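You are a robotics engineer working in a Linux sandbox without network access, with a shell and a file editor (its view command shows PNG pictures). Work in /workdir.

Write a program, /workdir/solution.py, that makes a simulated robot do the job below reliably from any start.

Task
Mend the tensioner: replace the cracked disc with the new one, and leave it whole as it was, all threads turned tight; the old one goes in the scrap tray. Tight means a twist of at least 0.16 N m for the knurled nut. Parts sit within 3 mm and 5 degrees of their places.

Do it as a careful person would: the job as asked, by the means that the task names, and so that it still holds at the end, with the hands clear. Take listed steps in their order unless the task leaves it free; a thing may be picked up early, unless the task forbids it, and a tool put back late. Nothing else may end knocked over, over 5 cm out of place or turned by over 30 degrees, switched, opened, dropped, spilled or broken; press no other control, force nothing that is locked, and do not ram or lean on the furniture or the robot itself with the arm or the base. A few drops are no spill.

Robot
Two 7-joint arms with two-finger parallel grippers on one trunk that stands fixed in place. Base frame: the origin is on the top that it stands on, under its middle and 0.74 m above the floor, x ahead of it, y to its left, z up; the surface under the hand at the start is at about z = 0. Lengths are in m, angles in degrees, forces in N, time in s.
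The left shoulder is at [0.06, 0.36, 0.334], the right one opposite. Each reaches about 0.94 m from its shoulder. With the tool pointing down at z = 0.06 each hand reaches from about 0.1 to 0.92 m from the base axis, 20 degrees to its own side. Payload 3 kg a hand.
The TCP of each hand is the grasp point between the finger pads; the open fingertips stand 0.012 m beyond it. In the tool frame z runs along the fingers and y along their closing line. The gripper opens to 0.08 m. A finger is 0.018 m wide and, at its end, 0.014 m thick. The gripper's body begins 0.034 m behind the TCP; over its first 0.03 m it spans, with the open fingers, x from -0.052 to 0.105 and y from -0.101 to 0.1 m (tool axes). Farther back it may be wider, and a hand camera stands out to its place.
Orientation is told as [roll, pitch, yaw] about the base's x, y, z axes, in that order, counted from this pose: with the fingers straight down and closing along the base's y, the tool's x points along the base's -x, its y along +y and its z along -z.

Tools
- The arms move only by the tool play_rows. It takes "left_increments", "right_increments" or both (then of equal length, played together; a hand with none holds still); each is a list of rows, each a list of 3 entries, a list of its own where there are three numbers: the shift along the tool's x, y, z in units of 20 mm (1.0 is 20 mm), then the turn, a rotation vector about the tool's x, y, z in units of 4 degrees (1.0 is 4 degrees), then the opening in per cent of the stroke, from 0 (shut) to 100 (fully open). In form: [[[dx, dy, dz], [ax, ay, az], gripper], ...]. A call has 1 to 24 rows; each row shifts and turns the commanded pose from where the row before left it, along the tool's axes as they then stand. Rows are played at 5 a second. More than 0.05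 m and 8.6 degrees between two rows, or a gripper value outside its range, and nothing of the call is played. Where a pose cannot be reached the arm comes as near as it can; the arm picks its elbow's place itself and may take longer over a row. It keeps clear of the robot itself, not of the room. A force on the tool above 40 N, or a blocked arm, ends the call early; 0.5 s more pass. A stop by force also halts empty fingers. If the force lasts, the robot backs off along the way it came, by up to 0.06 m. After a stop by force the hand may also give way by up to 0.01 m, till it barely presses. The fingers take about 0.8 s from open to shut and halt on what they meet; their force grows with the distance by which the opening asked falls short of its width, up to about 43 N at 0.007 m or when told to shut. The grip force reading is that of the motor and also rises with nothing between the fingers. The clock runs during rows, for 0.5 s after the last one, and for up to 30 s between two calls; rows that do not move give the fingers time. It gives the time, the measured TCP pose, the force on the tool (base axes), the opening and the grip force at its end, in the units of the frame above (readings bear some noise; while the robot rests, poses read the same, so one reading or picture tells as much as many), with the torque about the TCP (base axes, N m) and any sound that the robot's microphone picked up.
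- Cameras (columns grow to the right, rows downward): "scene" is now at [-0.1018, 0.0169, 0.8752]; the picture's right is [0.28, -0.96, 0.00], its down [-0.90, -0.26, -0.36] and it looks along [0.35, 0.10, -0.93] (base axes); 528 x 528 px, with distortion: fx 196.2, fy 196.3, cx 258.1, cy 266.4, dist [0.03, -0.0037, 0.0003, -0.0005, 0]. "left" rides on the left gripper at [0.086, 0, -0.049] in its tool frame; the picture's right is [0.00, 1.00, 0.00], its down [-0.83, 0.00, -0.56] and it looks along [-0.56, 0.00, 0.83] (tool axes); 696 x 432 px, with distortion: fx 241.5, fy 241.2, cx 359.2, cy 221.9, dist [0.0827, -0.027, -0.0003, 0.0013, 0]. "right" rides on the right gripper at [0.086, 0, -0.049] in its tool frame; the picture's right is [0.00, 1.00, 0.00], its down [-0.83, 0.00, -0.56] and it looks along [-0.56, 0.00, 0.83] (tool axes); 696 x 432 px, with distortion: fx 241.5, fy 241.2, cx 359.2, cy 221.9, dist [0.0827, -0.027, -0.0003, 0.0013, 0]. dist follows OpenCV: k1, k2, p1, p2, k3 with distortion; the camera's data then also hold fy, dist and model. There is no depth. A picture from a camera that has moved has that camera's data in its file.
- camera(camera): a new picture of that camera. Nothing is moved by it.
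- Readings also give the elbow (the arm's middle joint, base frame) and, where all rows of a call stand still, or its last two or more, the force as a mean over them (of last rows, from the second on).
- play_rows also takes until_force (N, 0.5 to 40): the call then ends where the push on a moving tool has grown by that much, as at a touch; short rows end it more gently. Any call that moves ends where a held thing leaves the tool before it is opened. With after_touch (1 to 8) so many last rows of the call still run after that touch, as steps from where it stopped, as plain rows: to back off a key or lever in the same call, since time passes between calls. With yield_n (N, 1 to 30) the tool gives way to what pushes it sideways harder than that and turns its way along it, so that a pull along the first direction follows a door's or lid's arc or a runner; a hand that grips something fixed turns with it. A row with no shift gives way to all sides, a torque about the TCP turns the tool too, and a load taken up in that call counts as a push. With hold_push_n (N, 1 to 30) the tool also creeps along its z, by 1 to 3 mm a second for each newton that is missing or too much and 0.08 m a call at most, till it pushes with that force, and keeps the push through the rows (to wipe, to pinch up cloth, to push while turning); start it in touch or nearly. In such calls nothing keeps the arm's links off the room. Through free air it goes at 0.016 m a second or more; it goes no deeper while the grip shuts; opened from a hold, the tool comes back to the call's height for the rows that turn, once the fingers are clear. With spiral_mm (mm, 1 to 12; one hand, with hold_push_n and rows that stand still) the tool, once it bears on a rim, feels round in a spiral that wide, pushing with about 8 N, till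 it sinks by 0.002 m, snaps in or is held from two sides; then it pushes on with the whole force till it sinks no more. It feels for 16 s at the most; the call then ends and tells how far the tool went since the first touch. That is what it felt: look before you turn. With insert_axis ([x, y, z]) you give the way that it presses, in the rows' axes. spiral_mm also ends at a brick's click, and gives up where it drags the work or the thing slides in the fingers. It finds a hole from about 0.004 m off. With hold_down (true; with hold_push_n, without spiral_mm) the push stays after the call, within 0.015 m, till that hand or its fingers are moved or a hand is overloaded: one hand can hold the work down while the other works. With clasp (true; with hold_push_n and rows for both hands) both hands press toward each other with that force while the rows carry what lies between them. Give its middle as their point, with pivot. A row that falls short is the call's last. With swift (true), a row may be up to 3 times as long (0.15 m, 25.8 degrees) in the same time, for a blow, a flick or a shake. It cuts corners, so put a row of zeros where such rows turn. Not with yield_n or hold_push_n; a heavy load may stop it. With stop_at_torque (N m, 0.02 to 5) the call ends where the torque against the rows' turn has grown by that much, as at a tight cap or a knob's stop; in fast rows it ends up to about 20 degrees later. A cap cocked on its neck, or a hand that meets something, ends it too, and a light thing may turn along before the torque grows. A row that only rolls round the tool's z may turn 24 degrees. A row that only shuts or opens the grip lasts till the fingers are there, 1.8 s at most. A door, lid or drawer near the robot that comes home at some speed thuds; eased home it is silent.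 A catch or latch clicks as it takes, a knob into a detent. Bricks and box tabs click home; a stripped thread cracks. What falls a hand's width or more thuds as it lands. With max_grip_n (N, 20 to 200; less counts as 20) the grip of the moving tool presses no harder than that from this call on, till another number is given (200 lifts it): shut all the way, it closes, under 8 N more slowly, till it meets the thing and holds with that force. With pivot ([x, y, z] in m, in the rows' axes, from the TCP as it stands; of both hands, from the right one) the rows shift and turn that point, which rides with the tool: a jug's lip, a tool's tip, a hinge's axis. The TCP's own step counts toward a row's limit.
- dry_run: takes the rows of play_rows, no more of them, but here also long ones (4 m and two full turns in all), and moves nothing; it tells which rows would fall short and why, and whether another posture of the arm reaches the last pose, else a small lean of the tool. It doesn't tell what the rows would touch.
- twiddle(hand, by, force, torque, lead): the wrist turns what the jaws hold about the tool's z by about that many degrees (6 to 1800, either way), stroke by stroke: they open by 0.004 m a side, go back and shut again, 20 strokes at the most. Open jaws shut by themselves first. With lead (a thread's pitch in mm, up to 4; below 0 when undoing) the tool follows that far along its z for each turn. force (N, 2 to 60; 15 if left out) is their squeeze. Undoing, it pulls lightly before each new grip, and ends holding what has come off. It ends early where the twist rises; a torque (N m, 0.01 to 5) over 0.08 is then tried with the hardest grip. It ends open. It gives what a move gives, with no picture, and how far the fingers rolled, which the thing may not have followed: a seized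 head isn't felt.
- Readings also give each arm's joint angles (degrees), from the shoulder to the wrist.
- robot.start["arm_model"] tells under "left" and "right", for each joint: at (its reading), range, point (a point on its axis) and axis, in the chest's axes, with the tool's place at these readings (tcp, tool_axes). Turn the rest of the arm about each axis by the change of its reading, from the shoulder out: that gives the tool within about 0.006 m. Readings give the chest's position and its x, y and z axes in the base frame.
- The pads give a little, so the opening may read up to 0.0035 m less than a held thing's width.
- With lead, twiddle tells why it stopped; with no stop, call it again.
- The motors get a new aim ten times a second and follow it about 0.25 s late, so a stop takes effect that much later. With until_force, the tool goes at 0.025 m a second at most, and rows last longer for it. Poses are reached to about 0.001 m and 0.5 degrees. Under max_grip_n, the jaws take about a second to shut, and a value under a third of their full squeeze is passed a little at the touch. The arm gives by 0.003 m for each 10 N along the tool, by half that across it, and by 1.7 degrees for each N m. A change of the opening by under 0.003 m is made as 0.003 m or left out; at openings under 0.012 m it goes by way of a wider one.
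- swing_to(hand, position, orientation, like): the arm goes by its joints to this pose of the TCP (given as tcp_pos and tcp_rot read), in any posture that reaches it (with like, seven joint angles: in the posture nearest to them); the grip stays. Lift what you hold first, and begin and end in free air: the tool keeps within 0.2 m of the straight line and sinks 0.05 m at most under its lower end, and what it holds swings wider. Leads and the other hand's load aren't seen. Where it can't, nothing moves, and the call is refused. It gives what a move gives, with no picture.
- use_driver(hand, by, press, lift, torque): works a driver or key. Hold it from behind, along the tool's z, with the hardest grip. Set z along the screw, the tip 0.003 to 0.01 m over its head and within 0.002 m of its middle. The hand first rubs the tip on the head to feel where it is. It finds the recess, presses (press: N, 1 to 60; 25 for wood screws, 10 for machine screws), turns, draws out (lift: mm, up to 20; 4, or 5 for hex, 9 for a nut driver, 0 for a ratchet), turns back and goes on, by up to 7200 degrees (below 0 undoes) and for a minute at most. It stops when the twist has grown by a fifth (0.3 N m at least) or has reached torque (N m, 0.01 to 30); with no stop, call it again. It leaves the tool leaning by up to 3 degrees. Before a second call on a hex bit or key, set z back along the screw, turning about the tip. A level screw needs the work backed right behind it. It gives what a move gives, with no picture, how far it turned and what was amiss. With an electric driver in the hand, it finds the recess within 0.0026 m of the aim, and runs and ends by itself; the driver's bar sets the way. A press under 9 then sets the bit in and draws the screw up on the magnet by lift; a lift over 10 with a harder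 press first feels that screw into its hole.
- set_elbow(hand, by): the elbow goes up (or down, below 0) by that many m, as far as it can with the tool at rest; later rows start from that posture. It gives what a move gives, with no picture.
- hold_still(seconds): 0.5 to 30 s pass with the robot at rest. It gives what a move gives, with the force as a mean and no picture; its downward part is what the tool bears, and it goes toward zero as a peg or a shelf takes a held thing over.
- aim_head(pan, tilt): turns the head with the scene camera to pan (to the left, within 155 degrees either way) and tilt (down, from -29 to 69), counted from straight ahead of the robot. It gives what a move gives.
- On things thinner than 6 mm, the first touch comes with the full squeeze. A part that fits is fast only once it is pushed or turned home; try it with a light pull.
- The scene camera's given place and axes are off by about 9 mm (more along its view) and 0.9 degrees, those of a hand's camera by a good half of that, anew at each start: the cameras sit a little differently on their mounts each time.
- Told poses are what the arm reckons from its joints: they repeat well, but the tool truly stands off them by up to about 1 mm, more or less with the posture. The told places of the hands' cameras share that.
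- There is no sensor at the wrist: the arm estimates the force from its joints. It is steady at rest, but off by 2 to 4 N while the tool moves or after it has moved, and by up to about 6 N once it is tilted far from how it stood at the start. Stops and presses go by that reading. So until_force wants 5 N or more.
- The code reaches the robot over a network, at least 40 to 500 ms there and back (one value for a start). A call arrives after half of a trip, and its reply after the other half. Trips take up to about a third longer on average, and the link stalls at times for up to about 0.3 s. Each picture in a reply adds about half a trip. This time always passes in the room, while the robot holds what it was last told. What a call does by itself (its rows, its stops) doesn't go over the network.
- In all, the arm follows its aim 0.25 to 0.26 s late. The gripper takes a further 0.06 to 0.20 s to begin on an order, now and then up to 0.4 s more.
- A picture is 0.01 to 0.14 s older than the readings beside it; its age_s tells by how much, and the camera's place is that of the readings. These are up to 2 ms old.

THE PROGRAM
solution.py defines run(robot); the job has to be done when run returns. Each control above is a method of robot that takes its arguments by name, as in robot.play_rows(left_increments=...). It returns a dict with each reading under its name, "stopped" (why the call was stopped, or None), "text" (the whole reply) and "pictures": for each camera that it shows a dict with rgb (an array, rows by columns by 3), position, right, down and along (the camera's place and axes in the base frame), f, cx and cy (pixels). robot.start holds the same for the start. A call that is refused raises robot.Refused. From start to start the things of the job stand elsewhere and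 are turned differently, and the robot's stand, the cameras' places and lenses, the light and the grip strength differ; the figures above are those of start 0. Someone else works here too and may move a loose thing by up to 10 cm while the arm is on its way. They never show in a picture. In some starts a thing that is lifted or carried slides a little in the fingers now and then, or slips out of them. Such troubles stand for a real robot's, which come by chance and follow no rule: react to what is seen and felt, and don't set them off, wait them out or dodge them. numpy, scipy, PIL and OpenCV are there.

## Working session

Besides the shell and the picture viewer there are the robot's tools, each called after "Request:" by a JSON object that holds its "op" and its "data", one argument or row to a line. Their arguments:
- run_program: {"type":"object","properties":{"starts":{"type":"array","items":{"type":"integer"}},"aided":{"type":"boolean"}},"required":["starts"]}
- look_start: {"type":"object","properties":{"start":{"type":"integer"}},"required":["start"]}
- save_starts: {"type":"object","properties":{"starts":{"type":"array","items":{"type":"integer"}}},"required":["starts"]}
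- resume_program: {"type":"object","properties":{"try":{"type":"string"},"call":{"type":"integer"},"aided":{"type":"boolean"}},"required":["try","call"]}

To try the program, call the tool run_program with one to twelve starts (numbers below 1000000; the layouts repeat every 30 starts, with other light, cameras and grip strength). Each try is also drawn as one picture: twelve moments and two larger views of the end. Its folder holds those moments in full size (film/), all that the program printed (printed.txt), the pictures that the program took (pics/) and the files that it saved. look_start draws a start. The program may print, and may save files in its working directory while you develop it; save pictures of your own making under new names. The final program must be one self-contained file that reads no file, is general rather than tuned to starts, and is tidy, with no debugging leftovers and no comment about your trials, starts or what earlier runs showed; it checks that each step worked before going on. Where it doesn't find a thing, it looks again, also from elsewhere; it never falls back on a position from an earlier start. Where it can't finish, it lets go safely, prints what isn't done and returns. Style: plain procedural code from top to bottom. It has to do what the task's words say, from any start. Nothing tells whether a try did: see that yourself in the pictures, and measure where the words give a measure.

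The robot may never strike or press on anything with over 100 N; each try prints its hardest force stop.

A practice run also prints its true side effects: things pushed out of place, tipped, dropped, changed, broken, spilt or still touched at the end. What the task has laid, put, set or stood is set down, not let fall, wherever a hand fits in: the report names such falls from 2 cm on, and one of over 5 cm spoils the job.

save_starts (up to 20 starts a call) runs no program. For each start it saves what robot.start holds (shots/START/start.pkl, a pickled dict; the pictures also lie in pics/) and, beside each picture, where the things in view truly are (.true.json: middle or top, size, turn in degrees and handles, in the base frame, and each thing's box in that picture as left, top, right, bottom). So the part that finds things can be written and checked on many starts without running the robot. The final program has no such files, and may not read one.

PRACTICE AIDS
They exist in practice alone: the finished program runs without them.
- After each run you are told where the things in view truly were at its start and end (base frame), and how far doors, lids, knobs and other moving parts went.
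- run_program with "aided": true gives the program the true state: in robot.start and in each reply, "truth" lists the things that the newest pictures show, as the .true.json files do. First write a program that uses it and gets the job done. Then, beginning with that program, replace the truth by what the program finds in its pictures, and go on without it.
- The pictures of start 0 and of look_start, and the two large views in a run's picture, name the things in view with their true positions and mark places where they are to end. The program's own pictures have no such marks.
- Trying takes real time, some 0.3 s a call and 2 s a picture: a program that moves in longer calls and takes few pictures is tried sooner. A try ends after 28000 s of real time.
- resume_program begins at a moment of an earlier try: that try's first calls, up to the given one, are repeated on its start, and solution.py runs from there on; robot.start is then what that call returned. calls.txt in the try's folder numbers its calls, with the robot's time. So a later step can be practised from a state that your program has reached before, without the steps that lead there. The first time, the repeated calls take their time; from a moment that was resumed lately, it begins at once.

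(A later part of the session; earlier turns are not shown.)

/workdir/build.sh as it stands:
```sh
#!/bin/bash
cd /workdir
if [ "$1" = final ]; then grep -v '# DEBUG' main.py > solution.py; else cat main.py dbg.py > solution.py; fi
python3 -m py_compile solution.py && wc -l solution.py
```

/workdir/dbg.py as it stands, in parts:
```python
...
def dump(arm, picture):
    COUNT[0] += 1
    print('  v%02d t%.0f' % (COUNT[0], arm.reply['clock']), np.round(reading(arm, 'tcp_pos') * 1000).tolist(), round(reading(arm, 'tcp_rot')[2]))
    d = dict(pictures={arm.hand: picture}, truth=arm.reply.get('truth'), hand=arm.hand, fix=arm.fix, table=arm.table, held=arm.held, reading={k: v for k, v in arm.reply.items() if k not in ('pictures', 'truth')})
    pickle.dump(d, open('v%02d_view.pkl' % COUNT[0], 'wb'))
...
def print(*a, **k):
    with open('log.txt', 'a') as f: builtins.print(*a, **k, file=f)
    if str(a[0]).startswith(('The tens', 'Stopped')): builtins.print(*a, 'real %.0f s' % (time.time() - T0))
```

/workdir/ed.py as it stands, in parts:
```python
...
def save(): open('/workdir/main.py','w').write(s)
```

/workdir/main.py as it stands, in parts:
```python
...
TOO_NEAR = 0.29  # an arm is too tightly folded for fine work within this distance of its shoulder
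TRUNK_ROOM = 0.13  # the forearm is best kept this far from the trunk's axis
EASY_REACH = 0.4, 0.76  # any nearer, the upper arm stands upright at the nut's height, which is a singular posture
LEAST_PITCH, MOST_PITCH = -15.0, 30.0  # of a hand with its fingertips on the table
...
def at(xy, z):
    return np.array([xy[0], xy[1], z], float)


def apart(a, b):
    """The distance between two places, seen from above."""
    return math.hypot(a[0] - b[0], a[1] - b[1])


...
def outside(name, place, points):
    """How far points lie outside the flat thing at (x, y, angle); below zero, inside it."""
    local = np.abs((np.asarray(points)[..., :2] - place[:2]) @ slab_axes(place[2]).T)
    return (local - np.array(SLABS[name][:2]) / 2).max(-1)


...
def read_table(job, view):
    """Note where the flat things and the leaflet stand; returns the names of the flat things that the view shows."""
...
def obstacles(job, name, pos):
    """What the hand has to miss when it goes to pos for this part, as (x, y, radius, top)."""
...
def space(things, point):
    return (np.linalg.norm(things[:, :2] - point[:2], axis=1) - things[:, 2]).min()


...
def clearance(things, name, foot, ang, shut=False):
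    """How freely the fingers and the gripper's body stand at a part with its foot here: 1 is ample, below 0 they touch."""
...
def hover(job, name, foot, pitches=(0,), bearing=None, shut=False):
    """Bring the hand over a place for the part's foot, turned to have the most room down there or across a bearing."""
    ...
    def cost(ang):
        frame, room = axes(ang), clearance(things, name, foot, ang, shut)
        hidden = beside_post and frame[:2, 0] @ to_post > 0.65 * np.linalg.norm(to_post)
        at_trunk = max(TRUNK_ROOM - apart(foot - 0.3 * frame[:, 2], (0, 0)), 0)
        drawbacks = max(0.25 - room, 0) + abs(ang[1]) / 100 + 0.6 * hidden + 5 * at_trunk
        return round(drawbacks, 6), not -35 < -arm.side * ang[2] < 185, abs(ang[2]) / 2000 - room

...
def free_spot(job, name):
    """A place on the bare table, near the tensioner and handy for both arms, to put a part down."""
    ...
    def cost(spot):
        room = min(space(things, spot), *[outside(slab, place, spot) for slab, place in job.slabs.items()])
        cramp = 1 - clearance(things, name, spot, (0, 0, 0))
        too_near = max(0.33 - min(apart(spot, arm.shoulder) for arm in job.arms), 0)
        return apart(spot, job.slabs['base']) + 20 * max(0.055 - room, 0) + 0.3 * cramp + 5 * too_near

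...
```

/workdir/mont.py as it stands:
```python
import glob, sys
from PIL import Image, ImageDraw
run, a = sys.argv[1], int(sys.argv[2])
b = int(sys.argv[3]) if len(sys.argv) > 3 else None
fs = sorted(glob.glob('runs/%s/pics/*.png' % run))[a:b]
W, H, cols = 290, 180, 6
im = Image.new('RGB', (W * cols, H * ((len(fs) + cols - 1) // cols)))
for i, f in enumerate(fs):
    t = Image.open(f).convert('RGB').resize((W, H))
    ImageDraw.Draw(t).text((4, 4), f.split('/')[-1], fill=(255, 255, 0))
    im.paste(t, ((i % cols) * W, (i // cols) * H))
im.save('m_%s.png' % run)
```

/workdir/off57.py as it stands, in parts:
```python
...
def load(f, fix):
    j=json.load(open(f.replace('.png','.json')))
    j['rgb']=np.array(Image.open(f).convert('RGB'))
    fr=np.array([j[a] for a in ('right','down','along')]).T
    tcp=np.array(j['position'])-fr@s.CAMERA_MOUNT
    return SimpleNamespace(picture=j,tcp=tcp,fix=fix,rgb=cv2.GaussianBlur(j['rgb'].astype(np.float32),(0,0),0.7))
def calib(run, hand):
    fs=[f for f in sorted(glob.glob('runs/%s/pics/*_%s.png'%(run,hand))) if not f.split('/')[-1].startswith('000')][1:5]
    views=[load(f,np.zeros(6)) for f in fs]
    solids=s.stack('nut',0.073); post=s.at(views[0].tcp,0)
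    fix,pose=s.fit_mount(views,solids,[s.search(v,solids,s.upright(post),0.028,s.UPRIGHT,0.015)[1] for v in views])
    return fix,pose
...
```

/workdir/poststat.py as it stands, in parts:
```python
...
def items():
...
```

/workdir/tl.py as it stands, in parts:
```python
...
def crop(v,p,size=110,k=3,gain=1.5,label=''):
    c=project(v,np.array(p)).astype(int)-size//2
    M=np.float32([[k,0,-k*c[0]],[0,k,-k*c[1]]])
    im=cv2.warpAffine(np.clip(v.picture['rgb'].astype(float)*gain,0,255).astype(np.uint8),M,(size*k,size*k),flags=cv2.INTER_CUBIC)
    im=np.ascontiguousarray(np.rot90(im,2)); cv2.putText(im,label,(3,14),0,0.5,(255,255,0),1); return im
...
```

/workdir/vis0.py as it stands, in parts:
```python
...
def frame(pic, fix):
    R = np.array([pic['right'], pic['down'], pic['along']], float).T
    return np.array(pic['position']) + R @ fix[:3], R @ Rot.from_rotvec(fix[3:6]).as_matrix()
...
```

View /workdir/trunk.png

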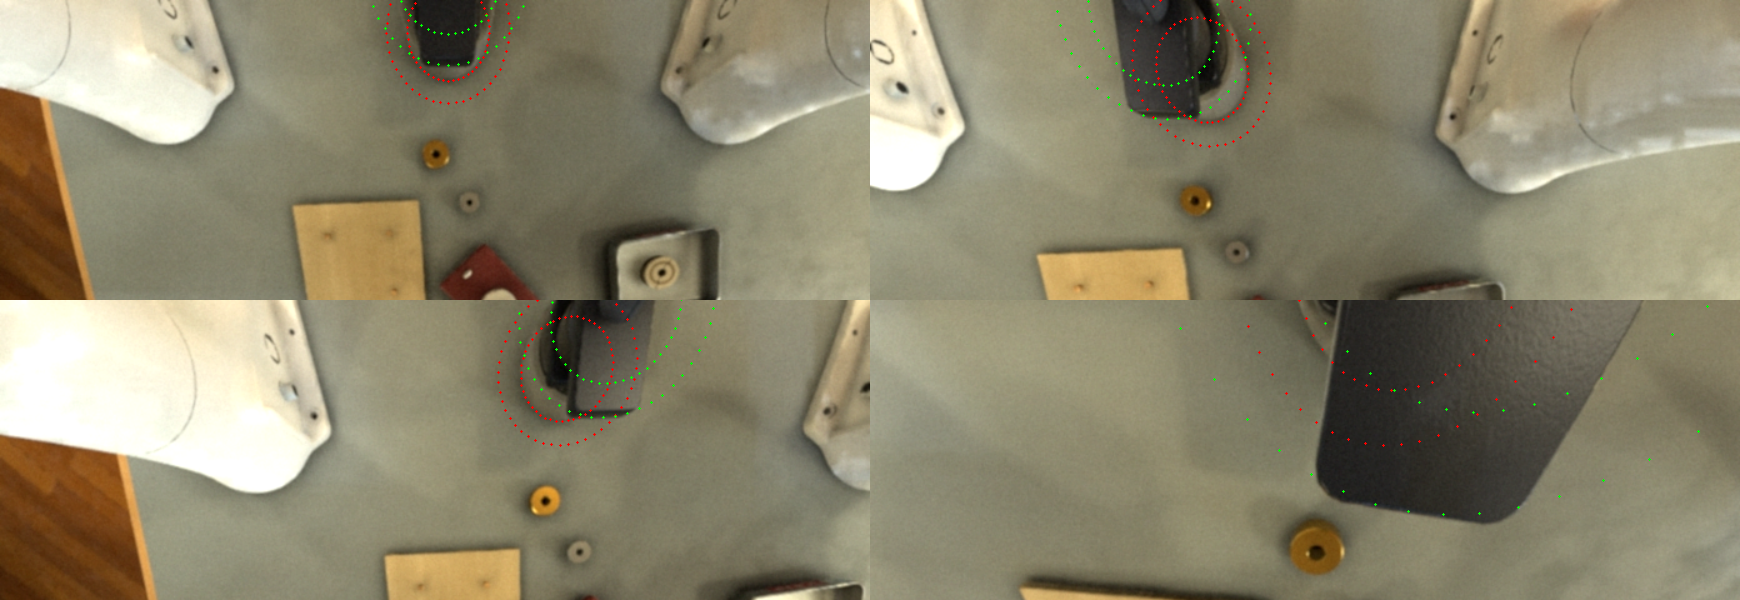

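```bash
cd /workdir && python3 - <<'E'
src=open('main.py').read()
def rep(a,b):
    global src
    assert src.count(a)==1,a
    src=src.replace(a,b)
rep("""TRUNK_ROOM = 0.13  # the forearm is best kept this far from the trunk's axis
""","""FOREARM_ROOM, CAMERA_ROOM = 0.13, 0.1  # how far these are best kept from the trunk's axis; its foot hides the view
""")
rep("""        at_trunk = max(TRUNK_ROOM - apart(foot - 0.3 * frame[:, 2], (0, 0)), 0)
""","""        forearm, camera = foot - 0.3 * frame[:, 2], foot + 0.105 * frame[:, 0]
        at_trunk = max(FOREARM_ROOM - apart(forearm, (0, 0)), 0) + max(CAMERA_ROOM - apart(camera, (0, 0)), 0)
""")
rep("""        too_near = max(0.33 - min(apart(spot, arm.shoulder) for arm in job.arms), 0)
""","""        too_near = max(0.33 - min(apart(spot, arm.shoulder) for arm in job.arms), 0.18 - apart(spot, (0, 0)), 0)
""")
open('main.py','w').write(src)
E
grep -v '# DEBUG' main.py > cand.py; cat > spots.py <<'E'
import glob, pickle, os, importlib.util, numpy as np
from types import SimpleNamespace as NS
from off57 import s, load, calib
def mod(p):
    sp=importlib.util.spec_from_file_location('m',p); m=importlib.util.module_from_spec(sp); sp.loader.exec_module(m); return m
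runs={}
for d in sorted(glob.glob('runs/0[35][127]_start*')):
    if d[5:8] in ('032','037','051'): runs[int(d.split('start')[1])%30]=d[5:]
if not os.path.exists('layouts.pkl'):
    L={}
    for k,run in sorted(runs.items()):
        fix,pose=calib(run,'left')
        f=[f for f in sorted(glob.glob('runs/%s/pics/*_left.png'%run))][1]
        job=NS(arm=NS(table=None),slabs={},walls=None)
        s.read_table(job,load(f,fix)); L[k]=(job.slabs,job.walls)
    pickle.dump(L,open('layouts.pkl','wb'))
L=pickle.load(open('layouts.pkl','rb'))
class Got(Exception): pass
def first_choice(m,job,name,foot,pitches=(0,)):
    def can(arm,way): raise Got(way[0][1])
    m.can_reach=can; m.rise=lambda *a,**k: True
    try: m.hover(job,name,foot,pitches)
    except Got as g: ang=g.args[0]
    return '%4d/%.1f'%(ang[2],m.clearance(m.obstacles(job,name,foot),name,foot,ang))
M=[mod('old/solution_v6.py'),mod('cand.py')]
for k,(slabs,walls) in sorted(L.items()):
    out=[]
    for m in M:
        arms=[NS(side=sd,shoulder=np.array([0.06,0.36*sd]),pos=np.array([0.3,0,0.125])) for sd in (1,-1)]
        job=NS(arms=arms,arm=arms[0 if slabs['base'][1]<0 else 1],slabs=slabs,walls=walls,places={},on_post={'cracked disc','weight'})
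        t='post '+first_choice(m,job,'weight',m.at(slabs['base'],0.056))
        for name in ('nut','weight'):
            spot=m.free_spot(job,name); room=min(m.space(m.obstacles(job,name,np.zeros(3)),spot),*[m.outside(a,b,spot) for a,b in slabs.items()])
            t+=' (%3d,%4d) r%2d %s'%(*(spot[:2]*1000),room*1000,first_choice(m,job,name,spot)); job.places[name]=spot
        out.append(t)
    if out[0]!=out[1]: print('%2d'%k,np.round(slabs['base'][:2]*1000),'\n   ',out[0],'\n   ',out[1])
print(len(L))
E
time python3 spots.py
```

```text
 0 [298. 108.] 
    post    0/1.0 (185,  45) r79    0/1.0 (170, -29) r62    0/1.0 
    post    0/1.0 (185,  45) r79   40/1.0 (170, -44) r67   20/1.0
 1 [288. -16.] 
    post    0/1.0 (170, -14) r66    0/1.0 (185,  60) r57  -10/1.0 
    post    0/1.0 (185,   0) r56  -30/0.7 (365, 210) r57    0/1.0
 2 [306.  24.] 
    post    0/1.0 (200,  30) r55    0/1.0 (200, -44) r61    0/1.0 
    post    0/1.0 (200,  30) r55  -10/0.8 (200, -44) r61    0/1.0
 3 [280. -74.] 
    post    0/1.0 (155, -29) r84    0/1.0 (170,  45) r62    0/1.0 
    post    0/1.0 (170, -44) r65  -50/0.6 (170,  45) r76  -20/1.0
 5 [142.  60.] 
    post    0/1.0 (320,  15) r62    0/1.0 (380,  60) r53    0/1.0 
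    post  -20/1.0 (320,  15) r62    0/1.0 (380,  60) r53    0/1.0
 7 [332.  64.] 
    post    0/1.0 (185,  30) r60    0/1.0 (140, -29) r51    0/1.0 
    post    0/1.0 (185,  30) r60  -20/1.0 (440,-239) r66    0/1.0
 8 [300. -16.] 
    post    0/1.0 (185, -14) r55    0/1.0 (140,  45) r61    0/1.0 
    post    0/1.0 (185, -14) r55   20/1.0 (170,  60) r55  -10/1.0
 9 [128. -60.] 
    post    0/1.0 (290, -59) r102    0/1.0 (305,  15) r50   10/0.9 
    post   20/1.0 (290, -59) r102    0/1.0 (305,  15) r50   10/0.9
11 [264. -30.] 
    post    0/1.0 (155, -29) r60    0/1.0 (140,  45) r62    0/1.0 
    post    0/1.0 (155, -59) r65   20/1.0 (155,  15) r53  -40/0.6
13 [236. 124.] 
    post    0/1.0 (395, 120) r107    0/1.0 (140, -14) r65    0/1.0 
    post    0/1.0 (395, 120) r107    0/1.0 (395, 195) r61    0/1.0
14 [198. 110.] 
    post    0/1.0 (365, 105) r78    0/1.0 (140, -44) r73   20/1.0 
    post    0/1.0 (365, 105) r78    0/1.0 (170, -44) r58   30/1.0
15 [324.   6.] 
    post    0/1.0 (215,  15) r59    0/1.0 (170, -44) r61    0/1.0 
    post    0/1.0 (215,  15) r59    0/1.0 (185, -59) r66    0/1.0
18 [274.  40.] 
    post    0/1.0 (155,  30) r58    0/1.0 (155, -44) r54    0/1.0 
    post    0/1.0 (155,  60) r70  -20/1.0 (155, -59) r68   20/1.0
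19 [272.   8.] 
    post    0/1.0 (155,  15) r65    0/1.0 (425, 135) r77    0/1.0 
    post    0/1.0 (170, -44) r64   20/1.0 (425, 135) r77    0/1.0
20 [322. -54.] 
    post    0/1.0 (185, -44) r62    0/1.0 (215,  45) r80    0/1.0 
    post    0/1.0 (185, -44) r62  -40/1.0 (215,  45) r80    0/1.0
21 [326. -82.] 
    post    0/1.0 (215, -59) r61    0/1.0 (185,  15) r58    0/1.0 
    post    0/1.0 (215, -59) r61    0/1.0 (185,  15) r58  -20/1.0
22 [346. -36.] 
    post    0/1.0 (230, -29) r56    0/1.0 (185,  30) r61    0/1.0 
    post    0/1.0 (230, -29) r56    0/1.0 (185,  30) r61  -20/1.0
23 [284. -14.] 
    post    0/1.0 (140, -14) r56    0/1.0 (335, 165) r54    0/1.0 
    post    0/1.0 (335, 165) r54    0/1.0 (155,  60) r81  -20/1.0
24 [262.  10.] 
    post    0/1.0 (155,  15) r58    0/1.0 (155, -59) r56    0/1.0 
    post    0/1.0 (155, -59) r56   20/1.0 (155,  30) r56  -30/0.6
26 [314. 110.] 
    post    0/1.0 (200,  60) r74    0/1.0 (140,  30) r53    0/1.0 
    post    0/1.0 (200,  60) r74    0/1.0 (380,-269) r58    0/1.0
27 [278. -76.] 
    post    0/1.0 (170, -44) r64    0/1.0 (170,  30) r61    0/1.0 
    post    0/1.0 (170, -44) r64   20/0.5 (170,  45) r76  -20/1.0
29 [284.   6.] 
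    post    0/1.0 (140,  15) r59    0/1.0 (140, -59) r61    0/1.0 
    post    0/1.0 (395, 270) r57    0/1.0 (185, -59) r59   30/1.0
30
real	2m29.923s
user	2m23.295s
sys	0m11.074s
```

```bash
cd /workdir && ./build.sh final && cp solution.py old/solution_v7.py && diff old/solution_v6.py solution.py; grep -c TRUNK_ROOM solution.py; awk 'length>129' solution.py | wc -l
```

```text
1292 solution.py
54c54
< TRUNK_ROOM = 0.13  # the forearm is best kept this far from the trunk's axis
---
> FOREARM_ROOM, CAMERA_ROOM = 0.13, 0.1  # how far these are best kept from the trunk's axis; its foot hides the view
763c763,764
<         at_trunk = max(TRUNK_ROOM - apart(foot - 0.3 * frame[:, 2], (0, 0)), 0)
---
>         forearm, camera = foot - 0.3 * frame[:, 2], foot + 0.105 * frame[:, 0]
>         at_trunk = max(FOREARM_ROOM - apart(forearm, (0, 0)), 0) + max(CAMERA_ROOM - apart(camera, (0, 0)), 0)
805c806
<         too_near = max(0.33 - min(apart(spot, arm.shoulder) for arm in job.arms), 0)
---
>         too_near = max(0.33 - min(apart(spot, arm.shoulder) for arm in job.arms), 0.18 - apart(spot, (0, 0)), 0)
0
0
```

Request:
{"op": "run_program", "data": {
  "starts": [90,91,93,97,99,101,113,114,116,117,119,125]
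}}

```text
start 90: the program ran to its end; ended at 517 s after 296 calls; force stops 0; side effects: none; picture: runs/052_start90/film.png
truly, at the start (base frame, m): tensioner base middle [0.3, 0.111, 0.043], turned -74.0 degrees; seat plate middle [0.3, 0.111, 0.039], turned -74.0 degrees; disc middle [0.394, -0.078, 0.014], turned -79.0 degrees; brass weight middle [0.3, 0.111, 0.064], turned -74.0 degrees; knurled nut middle [0.3, 0.111, 0.081], turned -74.0 degrees; cracked disc middle [0.3, 0.111, 0.05], turned -74.0 degrees; scrap tin top [0.312, 0.303, 0.004], turned -60.0 degrees; tensioner leaflet middle [0.605, 0.013, 0.133], turned -84.0 degrees; tensioner parts board middle [0.353, -0.104, 0.008], turned -71.0 degrees; scrap tray middle [0.312, 0.303, 0.013], turned -60.0 degrees
truly, at the end (base frame, m): tensioner base middle [0.3, 0.111, 0.043], turned -74.0 degrees; seat plate middle [0.3, 0.111, 0.039], turned -74.0 degrees; disc middle [0.3, 0.111, 0.05], turned -69.0 degrees; brass weight middle [0.3, 0.111, 0.064], turned -74.0 degrees; knurled nut middle [0.3, 0.111, 0.081], turned -49.0 degrees; cracked disc middle [0.31, 0.303, 0.01], turned -74.0 degrees; scrap tin top [0.312, 0.303, 0.004], turned -60.0 degrees; scrap tray middle [0.312, 0.303, 0.013], turned -60.0 degrees
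The tensioner is mended, its nut is tight, and the cracked disc lies in the scrap tray.

start 91: the program ran to its end; ended at 529 s after 306 calls; force stops 0; side effects: none; picture: runs/052_start91/film.png
truly, at the start (base frame, m): tensioner base middle [0.289, -0.017, 0.043], turned -107.0 degrees; disc middle [0.295, -0.29, 0.014], turned -115.0 degrees; brass weight middle [0.289, -0.017, 0.064], turned -107.0 degrees; knurled nut middle [0.289, -0.017, 0.081], turned -107.0 degrees; cracked disc middle [0.289, -0.017, 0.05], turned -107.0 degrees; scrap tin top [0.257, 0.181, 0.004], turned -67.0 degrees; tensioner leaflet middle [0.541, 0.125, 0.133], turned -90.0 degrees; tensioner parts board middle [0.292, -0.246, 0.008], turned -85.0 degrees
truly, at the end (base frame, m): tensioner base middle [0.289, -0.017, 0.043], turned -107.0 degrees; seat plate middle [0.289, -0.017, 0.039], turned -107.0 degrees; disc middle [0.288, -0.017, 0.05], turned -105.0 degrees; brass weight middle [0.288, -0.017, 0.064], turned -106.0 degrees; knurled nut middle [0.289, -0.017, 0.081], turned -95.0 degrees; cracked disc middle [0.257, 0.181, 0.01], turned -57.0 degrees; scrap tin top [0.257, 0.181, 0.004], turned -67.0 degrees
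The tensioner is mended, its nut is tight, and the cracked disc lies in the scrap tray.

start 93: the program ran to its end; ended at 550 s after 323 calls; force stops 0; side effects: none; picture: runs/052_start93/film.png
truly, at the start (base frame, m): tensioner base middle [0.282, -0.074, 0.043], turned -115.0 degrees; disc middle [0.317, -0.306, 0.014], turned -42.0 degrees; brass weight middle [0.282, -0.074, 0.064], turned -115.0 degrees; knurled nut middle [0.282, -0.074, 0.081], turned -115.0 degrees; cracked disc middle [0.282, -0.074, 0.05], turned -115.0 degrees; scrap tin top [0.322, 0.145, 0.004], turned -83.0 degrees; tensioner leaflet middle [0.574, -0.148, 0.133], turned -103.0 degrees; tensioner parts board middle [0.322, -0.282, 0.008], turned -86.0 degrees; scrap tray middle [0.322, 0.145, 0.013], turned -83.0 degrees
truly, at the end (base frame, m): tensioner base middle [0.282, -0.074, 0.043], turned -115.0 degrees; seat plate middle [0.282, -0.074, 0.039], turned -115.0 degrees; disc middle [0.281, -0.074, 0.05], turned -43.0 degrees; brass weight middle [0.281, -0.074, 0.064], turned -112.0 degrees; knurled nut middle [0.282, -0.074, 0.081], turned 14.0 degrees; cracked disc middle [0.32, 0.145, 0.01], turned -146.0 degrees; scrap tin top [0.322, 0.145, 0.004], turned -83.0 degrees
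The tensioner is mended, its nut is tight, and the cracked disc lies in the scrap tray.

start 97: the program ran to its end; ended at 567 s after 304 calls; force stops 0; side effects: none; picture: runs/052_start97/film.png
truly, at the start (base frame, m): tensioner base middle [0.336, 0.068, 0.043], turned -136.0 degrees; disc middle [0.298, -0.068, 0.014], turned -174.0 degrees; brass weight middle [0.336, 0.068, 0.064], turned -136.0 degrees; knurled nut middle [0.336, 0.068, 0.081], turned -136.0 degrees; cracked disc middle [0.336, 0.068, 0.05], turned -136.0 degrees; scrap tin top [0.298, 0.297, 0.004], turned -80.0 degrees; tensioner leaflet middle [0.542, 0.124, 0.133], turned -88.0 degrees; scrap tray middle [0.298, 0.297, 0.013], turned -80.0 degrees
truly, at the end (base frame, m): tensioner base middle [0.336, 0.068, 0.043], turned -136.0 degrees; seat plate middle [0.336, 0.068, 0.039], turned -136.0 degrees; disc middle [0.336, 0.068, 0.05], turned -174.0 degrees; brass weight middle [0.336, 0.068, 0.064], turned -135.0 degrees; knurled nut middle [0.336, 0.068, 0.081], turned -123.0 degrees; cracked disc middle [0.297, 0.297, 0.01], turned -166.0 degrees; scrap tin top [0.298, 0.297, 0.004], turned -80.0 degrees; scrap tray middle [0.298, 0.297, 0.013], turned -80.0 degrees
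The tensioner is mended, its nut is tight, and the cracked disc lies in the scrap tray.

start 99: the program ran to its end; ended at 501 s after 293 calls; force stops 0; side effects: none; picture: runs/052_start99/film.png
truly, at the start (base frame, m): tensioner base middle [0.132, -0.062, 0.043], turned -80.0 degrees; disc middle [0.258, -0.182, 0.014], turned -57.0 degrees; brass weight middle [0.132, -0.062, 0.064], turned -80.0 degrees; knurled nut middle [0.132, -0.062, 0.081], turned -80.0 degrees; cracked disc middle [0.132, -0.062, 0.05], turned -80.0 degrees; scrap tin top [0.237, 0.143, 0.004], turned -98.0 degrees; tensioner leaflet middle [0.481, 0.028, 0.133], turned -81.0 degrees; tensioner parts board middle [0.227, -0.255, 0.008], turned -87.0 degrees
truly, at the end (base frame, m): tensioner base middle [0.132, -0.062, 0.043], turned -80.0 degrees; seat plate middle [0.132, -0.061, 0.039], turned -80.0 degrees; disc middle [0.132, -0.061, 0.05], turned -57.0 degrees; brass weight middle [0.132, -0.062, 0.064], turned -81.0 degrees; knurled nut middle [0.132, -0.062, 0.081], turned 78.0 degrees; cracked disc middle [0.236, 0.142, 0.01], turned -89.0 degrees; scrap tin top [0.237, 0.143, 0.004], turned -98.0 degrees
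The tensioner is mended, its nut is tight, and the cracked disc lies in the scrap tray.

start 101: the program ran to its end; ended at 541 s after 311 calls; force stops 0; side effects: none; picture: runs/052_start101/film.png
truly, at the start (base frame, m): tensioner base middle [0.264, -0.032, 0.043], turned -81.0 degrees; disc middle [0.237, -0.174, 0.014], turned -82.0 degrees; brass weight middle [0.264, -0.032, 0.064], turned -81.0 degrees; knurled nut middle [0.264, -0.032, 0.081], turned -81.0 degrees; cracked disc middle [0.264, -0.032, 0.05], turned -81.0 degrees; scrap tin top [0.237, 0.157, 0.004], turned -102.0 degrees; tensioner leaflet middle [0.479, 0.025, 0.133], turned -94.0 degrees; tensioner parts board middle [0.221, -0.224, 0.008], turned -92.0 degrees
truly, at the end (base frame, m): tensioner base middle [0.263, -0.032, 0.043], turned -81.0 degrees; seat plate middle [0.263, -0.032, 0.039], turned -81.0 degrees; disc middle [0.263, -0.032, 0.05], turned -102.0 degrees; brass weight middle [0.263, -0.032, 0.064], turned -76.0 degrees; knurled nut middle [0.263, -0.032, 0.081], turned 27.0 degrees; cracked disc middle [0.236, 0.157, 0.01], turned -41.0 degrees; scrap tin top [0.237, 0.157, 0.004], turned -102.0 degrees
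The tensioner is mended, its nut is tight, and the cracked disc lies in the scrap tray.

start 113: the program ran to its end; ended at 628 s after 303 calls; force stops 0; side effects: none; picture: runs/052_start113/film.png
truly, at the start (base frame, m): tensioner base middle [0.286, -0.013, 0.043], turned -135.0 degrees; disc middle [0.287, -0.272, 0.014], turned 150.0 degrees; brass weight middle [0.286, -0.013, 0.064], turned -135.0 degrees; knurled nut middle [0.286, -0.013, 0.081], turned -135.0 degrees; cracked disc middle [0.286, -0.013, 0.05], turned -135.0 degrees; scrap tin top [0.226, 0.192, 0.004], turned -118.0 degrees; tensioner leaflet middle [0.5, 0.105, 0.133], turned -90.0 degrees
truly, at the end (base frame, m): tensioner base middle [0.286, -0.013, 0.043], turned -135.0 degrees; seat plate middle [0.286, -0.013, 0.039], turned -135.0 degrees; disc middle [0.286, -0.014, 0.05], turned 150.0 degrees; brass weight middle [0.286, -0.014, 0.064], turned -135.0 degrees; knurled nut middle [0.286, -0.013, 0.081], turned -138.0 degrees; cracked disc middle [0.224, 0.19, 0.01], turned -125.0 degrees; scrap tin top [0.226, 0.192, 0.004], turned -118.0 degrees
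The tensioner is mended, its nut is tight, and the cracked disc lies in the scrap tray.

start 114: the program ran to its end; ended at 555 s after 303 calls; force stops 1, the hardest at 40 N; side effects: none; picture: runs/052_start114/film.png
truly, at the start (base frame, m): tensioner base middle [0.263, 0.01, 0.043], turned -82.0 degrees; disc middle [0.243, -0.194, 0.014], turned -135.0 degrees; brass weight middle [0.263, 0.01, 0.064], turned -82.0 degrees; knurled nut middle [0.263, 0.01, 0.081], turned -82.0 degrees; cracked disc middle [0.263, 0.01, 0.05], turned -82.0 degrees; scrap tin top [0.269, 0.201, 0.004], turned -115.0 degrees; tensioner leaflet middle [0.49, -0.091, 0.133], turned -84.0 degrees; scrap tray middle [0.269, 0.201, 0.013], turned -115.0 degrees; tensioner parts board middle [0.238, -0.19, 0.008], turned -78.0 degrees
truly, at the end (base frame, m): tensioner base middle [0.263, 0.01, 0.043], turned -82.0 degrees; seat plate middle [0.263, 0.01, 0.039], turned -82.0 degrees; disc middle [0.263, 0.01, 0.05], turned -155.0 degrees; brass weight middle [0.263, 0.01, 0.064], turned -81.0 degrees; knurled nut middle [0.263, 0.01, 0.081], turned -89.0 degrees; cracked disc middle [0.267, 0.2, 0.01], turned -52.0 degrees; scrap tin top [0.269, 0.201, 0.004], turned -115.0 degrees
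The tensioner is mended, its nut is tight, and the cracked disc lies in the scrap tray.

start 116: the program ran to its end; ended at 615 s after 314 calls; force stops 0; side effects: none; picture: runs/052_start116/film.png
truly, at the start (base frame, m): tensioner base middle [0.316, 0.111, 0.043], turned -78.0 degrees; disc middle [0.193, -0.093, 0.014], turned -18.0 degrees; brass weight middle [0.316, 0.111, 0.064], turned -78.0 degrees; knurled nut middle [0.316, 0.111, 0.081], turned -78.0 degrees; cracked disc middle [0.316, 0.111, 0.05], turned -78.0 degrees; scrap tin top [0.291, 0.316, 0.004], turned -70.0 degrees; tensioner leaflet middle [0.546, 0.06, 0.133], turned -84.0 degrees; tensioner parts board middle [0.266, -0.122, 0.008], turned -93.0 degrees; scrap tray middle [0.291, 0.316, 0.013], turned -70.0 degrees
truly, at the end (base frame, m): tensioner base middle [0.316, 0.111, 0.043], turned -78.0 degrees; seat plate middle [0.317, 0.111, 0.039], turned -77.0 degrees; disc middle [0.316, 0.111, 0.05], turned -38.0 degrees; brass weight middle [0.316, 0.111, 0.064], turned -12.0 degrees; knurled nut middle [0.316, 0.111, 0.081], turned -106.0 degrees; cracked disc middle [0.288, 0.317, 0.01], turned -77.0 degrees; scrap tin top [0.291, 0.316, 0.004], turned -70.0 degrees; scrap tray middle [0.291, 0.316, 0.013], turned -70.0 degrees
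The tensioner is mended, its nut is tight, and the cracked disc lies in the scrap tray.

start 117: the program ran to its end; ended at 666 s after 320 calls; force stops 0; side effects: none; picture: runs/052_start117/film.png
truly, at the start (base frame, m): tensioner base middle [0.282, -0.077, 0.043], turned -99.0 degrees; seat plate middle [0.282, -0.077, 0.039], turned -99.0 degrees; disc middle [0.263, -0.239, 0.014], turned -93.0 degrees; brass weight middle [0.282, -0.077, 0.064], turned -99.0 degrees; knurled nut middle [0.282, -0.077, 0.081], turned -99.0 degrees; cracked disc middle [0.282, -0.077, 0.05], turned -99.0 degrees; scrap tin top [0.316, 0.163, 0.004], turned -82.0 degrees; tensioner leaflet middle [0.571, -0.103, 0.133], turned -81.0 degrees; tensioner parts board middle [0.303, -0.283, 0.008], turned -93.0 degrees; scrap tray middle [0.316, 0.163, 0.013], turned -82.0 degrees
truly, at the end (base frame, m): tensioner base middle [0.281, -0.076, 0.043], turned -99.0 degrees; seat plate middle [0.281, -0.075, 0.039], turned -99.0 degrees; disc middle [0.281, -0.076, 0.05], turned -43.0 degrees; brass weight middle [0.281, -0.075, 0.064], turned -101.0 degrees; knurled nut middle [0.281, -0.076, 0.081], turned 14.0 degrees; cracked disc middle [0.312, 0.161, 0.01], turned -149.0 degrees; scrap tin top [0.316, 0.163, 0.004], turned -82.0 degrees
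The tensioner is mended, its nut is tight, and the cracked disc lies in the scrap tray.

start 119: the program ran to its end; ended at 557 s after 295 calls; force stops 0; side effects: none; picture: runs/052_start119/film.png
truly, at the start (base frame, m): tensioner base middle [0.288, 0.004, 0.043], turned -30.0 degrees; disc middle [0.27, -0.204, 0.014], turned -140.0 degrees; brass weight middle [0.288, 0.004, 0.064], turned -30.0 degrees; knurled nut middle [0.288, 0.004, 0.081], turned -30.0 degrees; cracked disc middle [0.288, 0.004, 0.05], turned -30.0 degrees; scrap tin top [0.306, 0.202, 0.004], turned -66.0 degrees; tensioner leaflet middle [0.524, -0.104, 0.133], turned -93.0 degrees; tensioner parts board middle [0.279, -0.215, 0.008], turned -74.0 degrees; scrap tray middle [0.306, 0.202, 0.013], turned -66.0 degrees
truly, at the end (base frame, m): tensioner base middle [0.288, 0.004, 0.043], turned -30.0 degrees; seat plate middle [0.288, 0.003, 0.039], turned -31.0 degrees; disc middle [0.287, 0.004, 0.05], turned -140.0 degrees; brass weight middle [0.288, 0.003, 0.064], turned -35.0 degrees; knurled nut middle [0.288, 0.004, 0.081], turned -43.0 degrees; cracked disc middle [0.304, 0.202, 0.01], turned -36.0 degrees; scrap tin top [0.306, 0.202, 0.004], turned -66.0 degrees
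The tensioner is mended, its nut is tight, and the cracked disc lies in the scrap tray.

start 125: the program ran to its end; ended at 663 s after 360 calls; force stops 0; side effects: none; picture: runs/052_start125/film.png
truly, at the start (base frame, m): tensioner base middle [0.114, 0.105, 0.043], turned -88.0 degrees; disc middle [0.199, -0.142, 0.014], turned 85.0 degrees; brass weight middle [0.114, 0.105, 0.064], turned -88.0 degrees; knurled nut middle [0.114, 0.105, 0.081], turned -88.0 degrees; cracked disc middle [0.114, 0.105, 0.05], turned -88.0 degrees; scrap tin top [0.25, 0.262, 0.004], turned -97.0 degrees; tensioner leaflet middle [0.528, 0.148, 0.133], turned -90.0 degrees; scrap tray middle [0.25, 0.262, 0.013], turned -97.0 degrees
truly, at the end (base frame, m): tensioner base middle [0.115, 0.105, 0.043], turned -88.0 degrees; disc middle [0.114, 0.105, 0.05], turned 145.0 degrees; brass weight middle [0.114, 0.105, 0.064], turned -89.0 degrees; knurled nut middle [0.115, 0.105, 0.081], turned 45.0 degrees; cracked disc middle [0.249, 0.262, 0.01], turned -22.0 degrees; scrap tin top [0.25, 0.262, 0.004], turned -97.0 degrees
The tensioner is mended, its nut is tight, and the cracked disc lies in the scrap tray.
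```

```bash
cd /workdir && for s in 90 91 93 97 99 101 113 114 116 117 119 125; do echo -n "$s:$(ls runs/052_start$s/pics/*.png | wc -l) "; done; echo; python3 - <<'E'
import glob
from PIL import Image, ImageDraw
S=[90,91,93,97,99,101,113,114,116,117,119,125]
im=Image.new('RGB',(4*420,3*260))
for i,s in enumerate(S):
    fs=sorted(glob.glob('runs/052_start%d/pics/*.png'%s))
    for k,f in enumerate(fs[-2:]):
        t=Image.open(f).convert('RGB').crop((200,30,520,400)).resize((210,243))
        im.paste(t,((i%4)*420+k*208,(i//4)*260+14))
    ImageDraw.Draw(im).text(((i%4)*420+4,(i//4)*260+2),'start %d'%s,fill=(255,255,0))
im.save('ends.png')
E
python3 mont.py 052_start125 13; cat exp_twist.py; grep -n twiddle runs/052_start125/calls.txt; tail -22 runs/052_start125/calls.txt | tr '\n' ';'
```

```text
90:43 91:39 93:40 97:40 99:39 101:40 113:40 114:40 116:45 117:41 119:41 125:50 

def run(robot):
    post = np.array([t for t in robot.start['truth'] if t['name'] == 'tensioner base'][0]['centre'])
    arm = max([new_arm(robot, 'left'), new_arm(robot, 'right')], key=lambda a: apart(post, a.shoulder))
    swing(arm, READY)
    move(arm, at(post, 0.125), (0, 0, -arm.side * 60))
    def yaws():
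        t = {t['name']: t['yaw'] for t in robot.camera(camera=arm.hand).get('truth') or []}
        return t.get('knurled nut'), t.get('tensioner base')
    def said():
        return [l[:90] for l in arm.reply['text'].split('\n') if l.startswith(('stopped', 'heard', 'fingers', 'strokes'))]
    print('as left', yaws())
    reach_for(arm, 'nut', at(post, 0.073))
    for torque, back in ((0.22, 70), (0.22, 90), (0.22, 110), (0.1, 80), (0.16, 60), (0.22, 0), (0.3, 0), (0.3, 80), (0.4, 0)):
        roll_to(arm, -arm.side * 60 - back / 2)
        if back:
            set_gap(arm, 0.0); roll_to(arm, arm.ang[2] + back); release(arm, 'nut')
        roll_to(arm, -arm.side * 60)
        move(arm, at(post, 0.0875))
        before = yaws()
        receive(arm, robot.twiddle(hand=arm.hand, by=200 if back else 45, force=15, torque=torque, lead=1.25))
        follow_reading(arm); text = said()
        release(arm, 'nut')
        print(torque, before, '->', yaws(), text)
    rise(arm, 0.2)
346:346 640.6 s twiddle
339 608.0 s play_rows;340 608.9 s play_rows;341 609.8 s play_rows;342 610.9 s play_rows;343 611.1 s dry_run;344 611.4 s dry_run;345 613.2 s play_rows;346 640.6 s twiddle;347 642.0 s play_rows;348 643.5 s play_rows;349 644.7 s hold_still;350 645.9 s play_rows;351 647.0 s play_rows;352 648.2 s hold_still;353 648.4 s camera;354 649.3 s dry_run;355 653.0 s play_rows;356 654.3 s hold_still;357 654.5 s camera;358 657.2 s play_rows;359 661.9 s play_rows;360 663.3 s swing_to;
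```

View /workdir/ends.png

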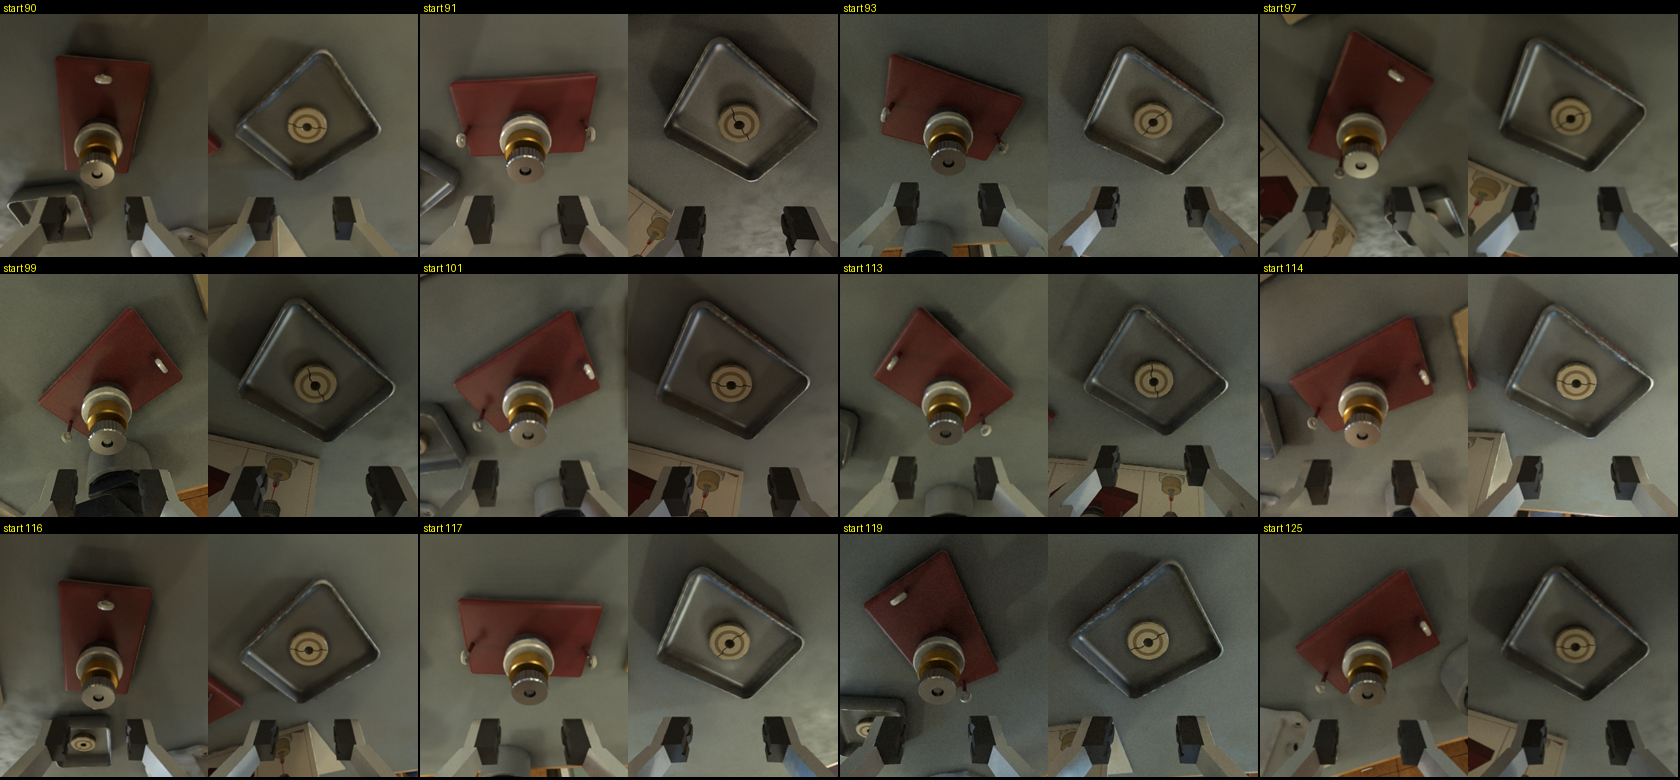

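View /workdir/m_052_start125.png

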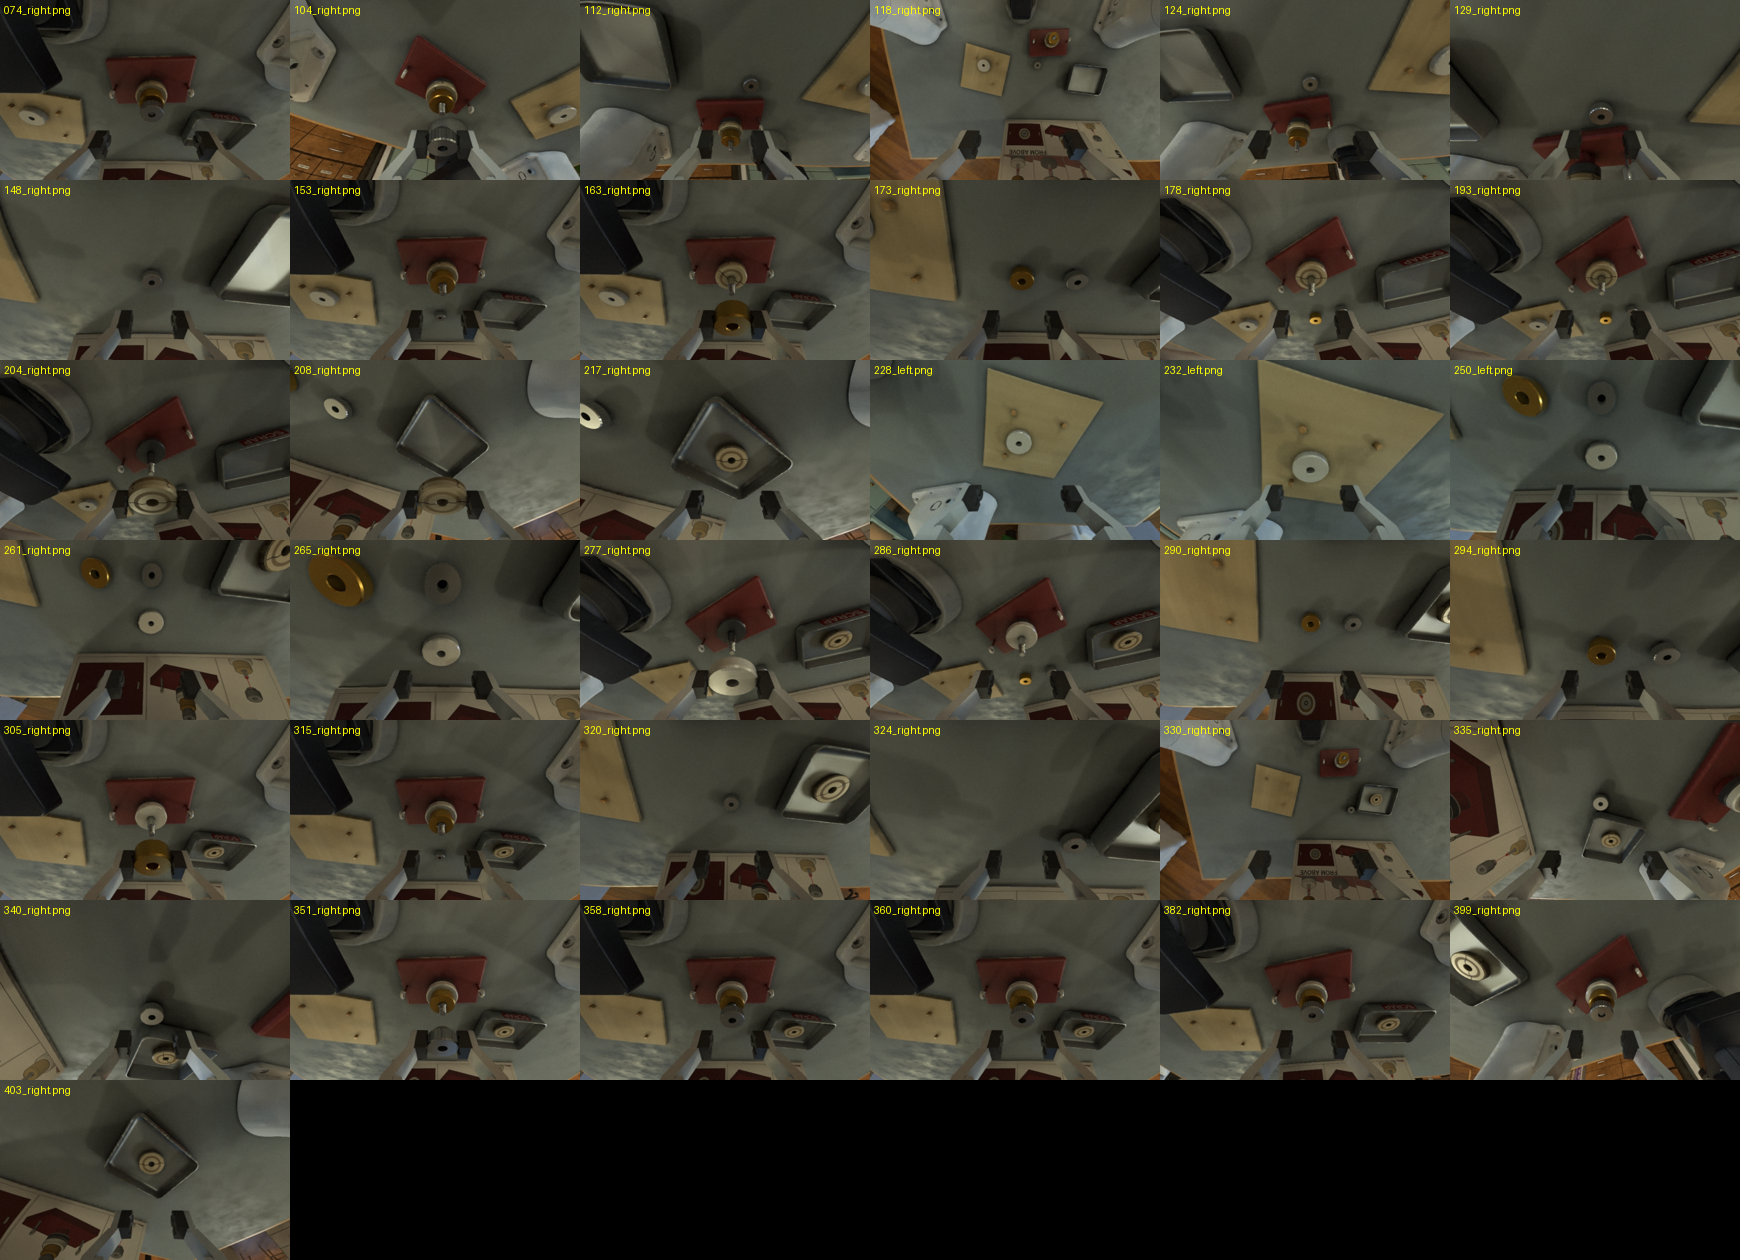

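```bash
cd /workdir && for s in 116 90 117 119; do python3 mont.py 052_start$s 13; done; python3 - <<'E'
from PIL import Image
for tag,S in (('a',(116,90)),('b',(117,119))):
    ims=[Image.open('/workdir/m_052_start%d.png'%s) for s in S]
    im=Image.new('RGB',(ims[0].width,sum(i.height+12 for i in ims)),(255,255,255)); y=0
    for i in ims: im.paste(i,(0,y)); y+=i.height+12
    im=im.resize((int(im.width*0.72),int(im.height*0.72)),Image.LANCZOS); im.save('/workdir/m3%s.png'%tag); print(im.size)
E
```

```text
(1252, 1442)
(1252, 1313)
```

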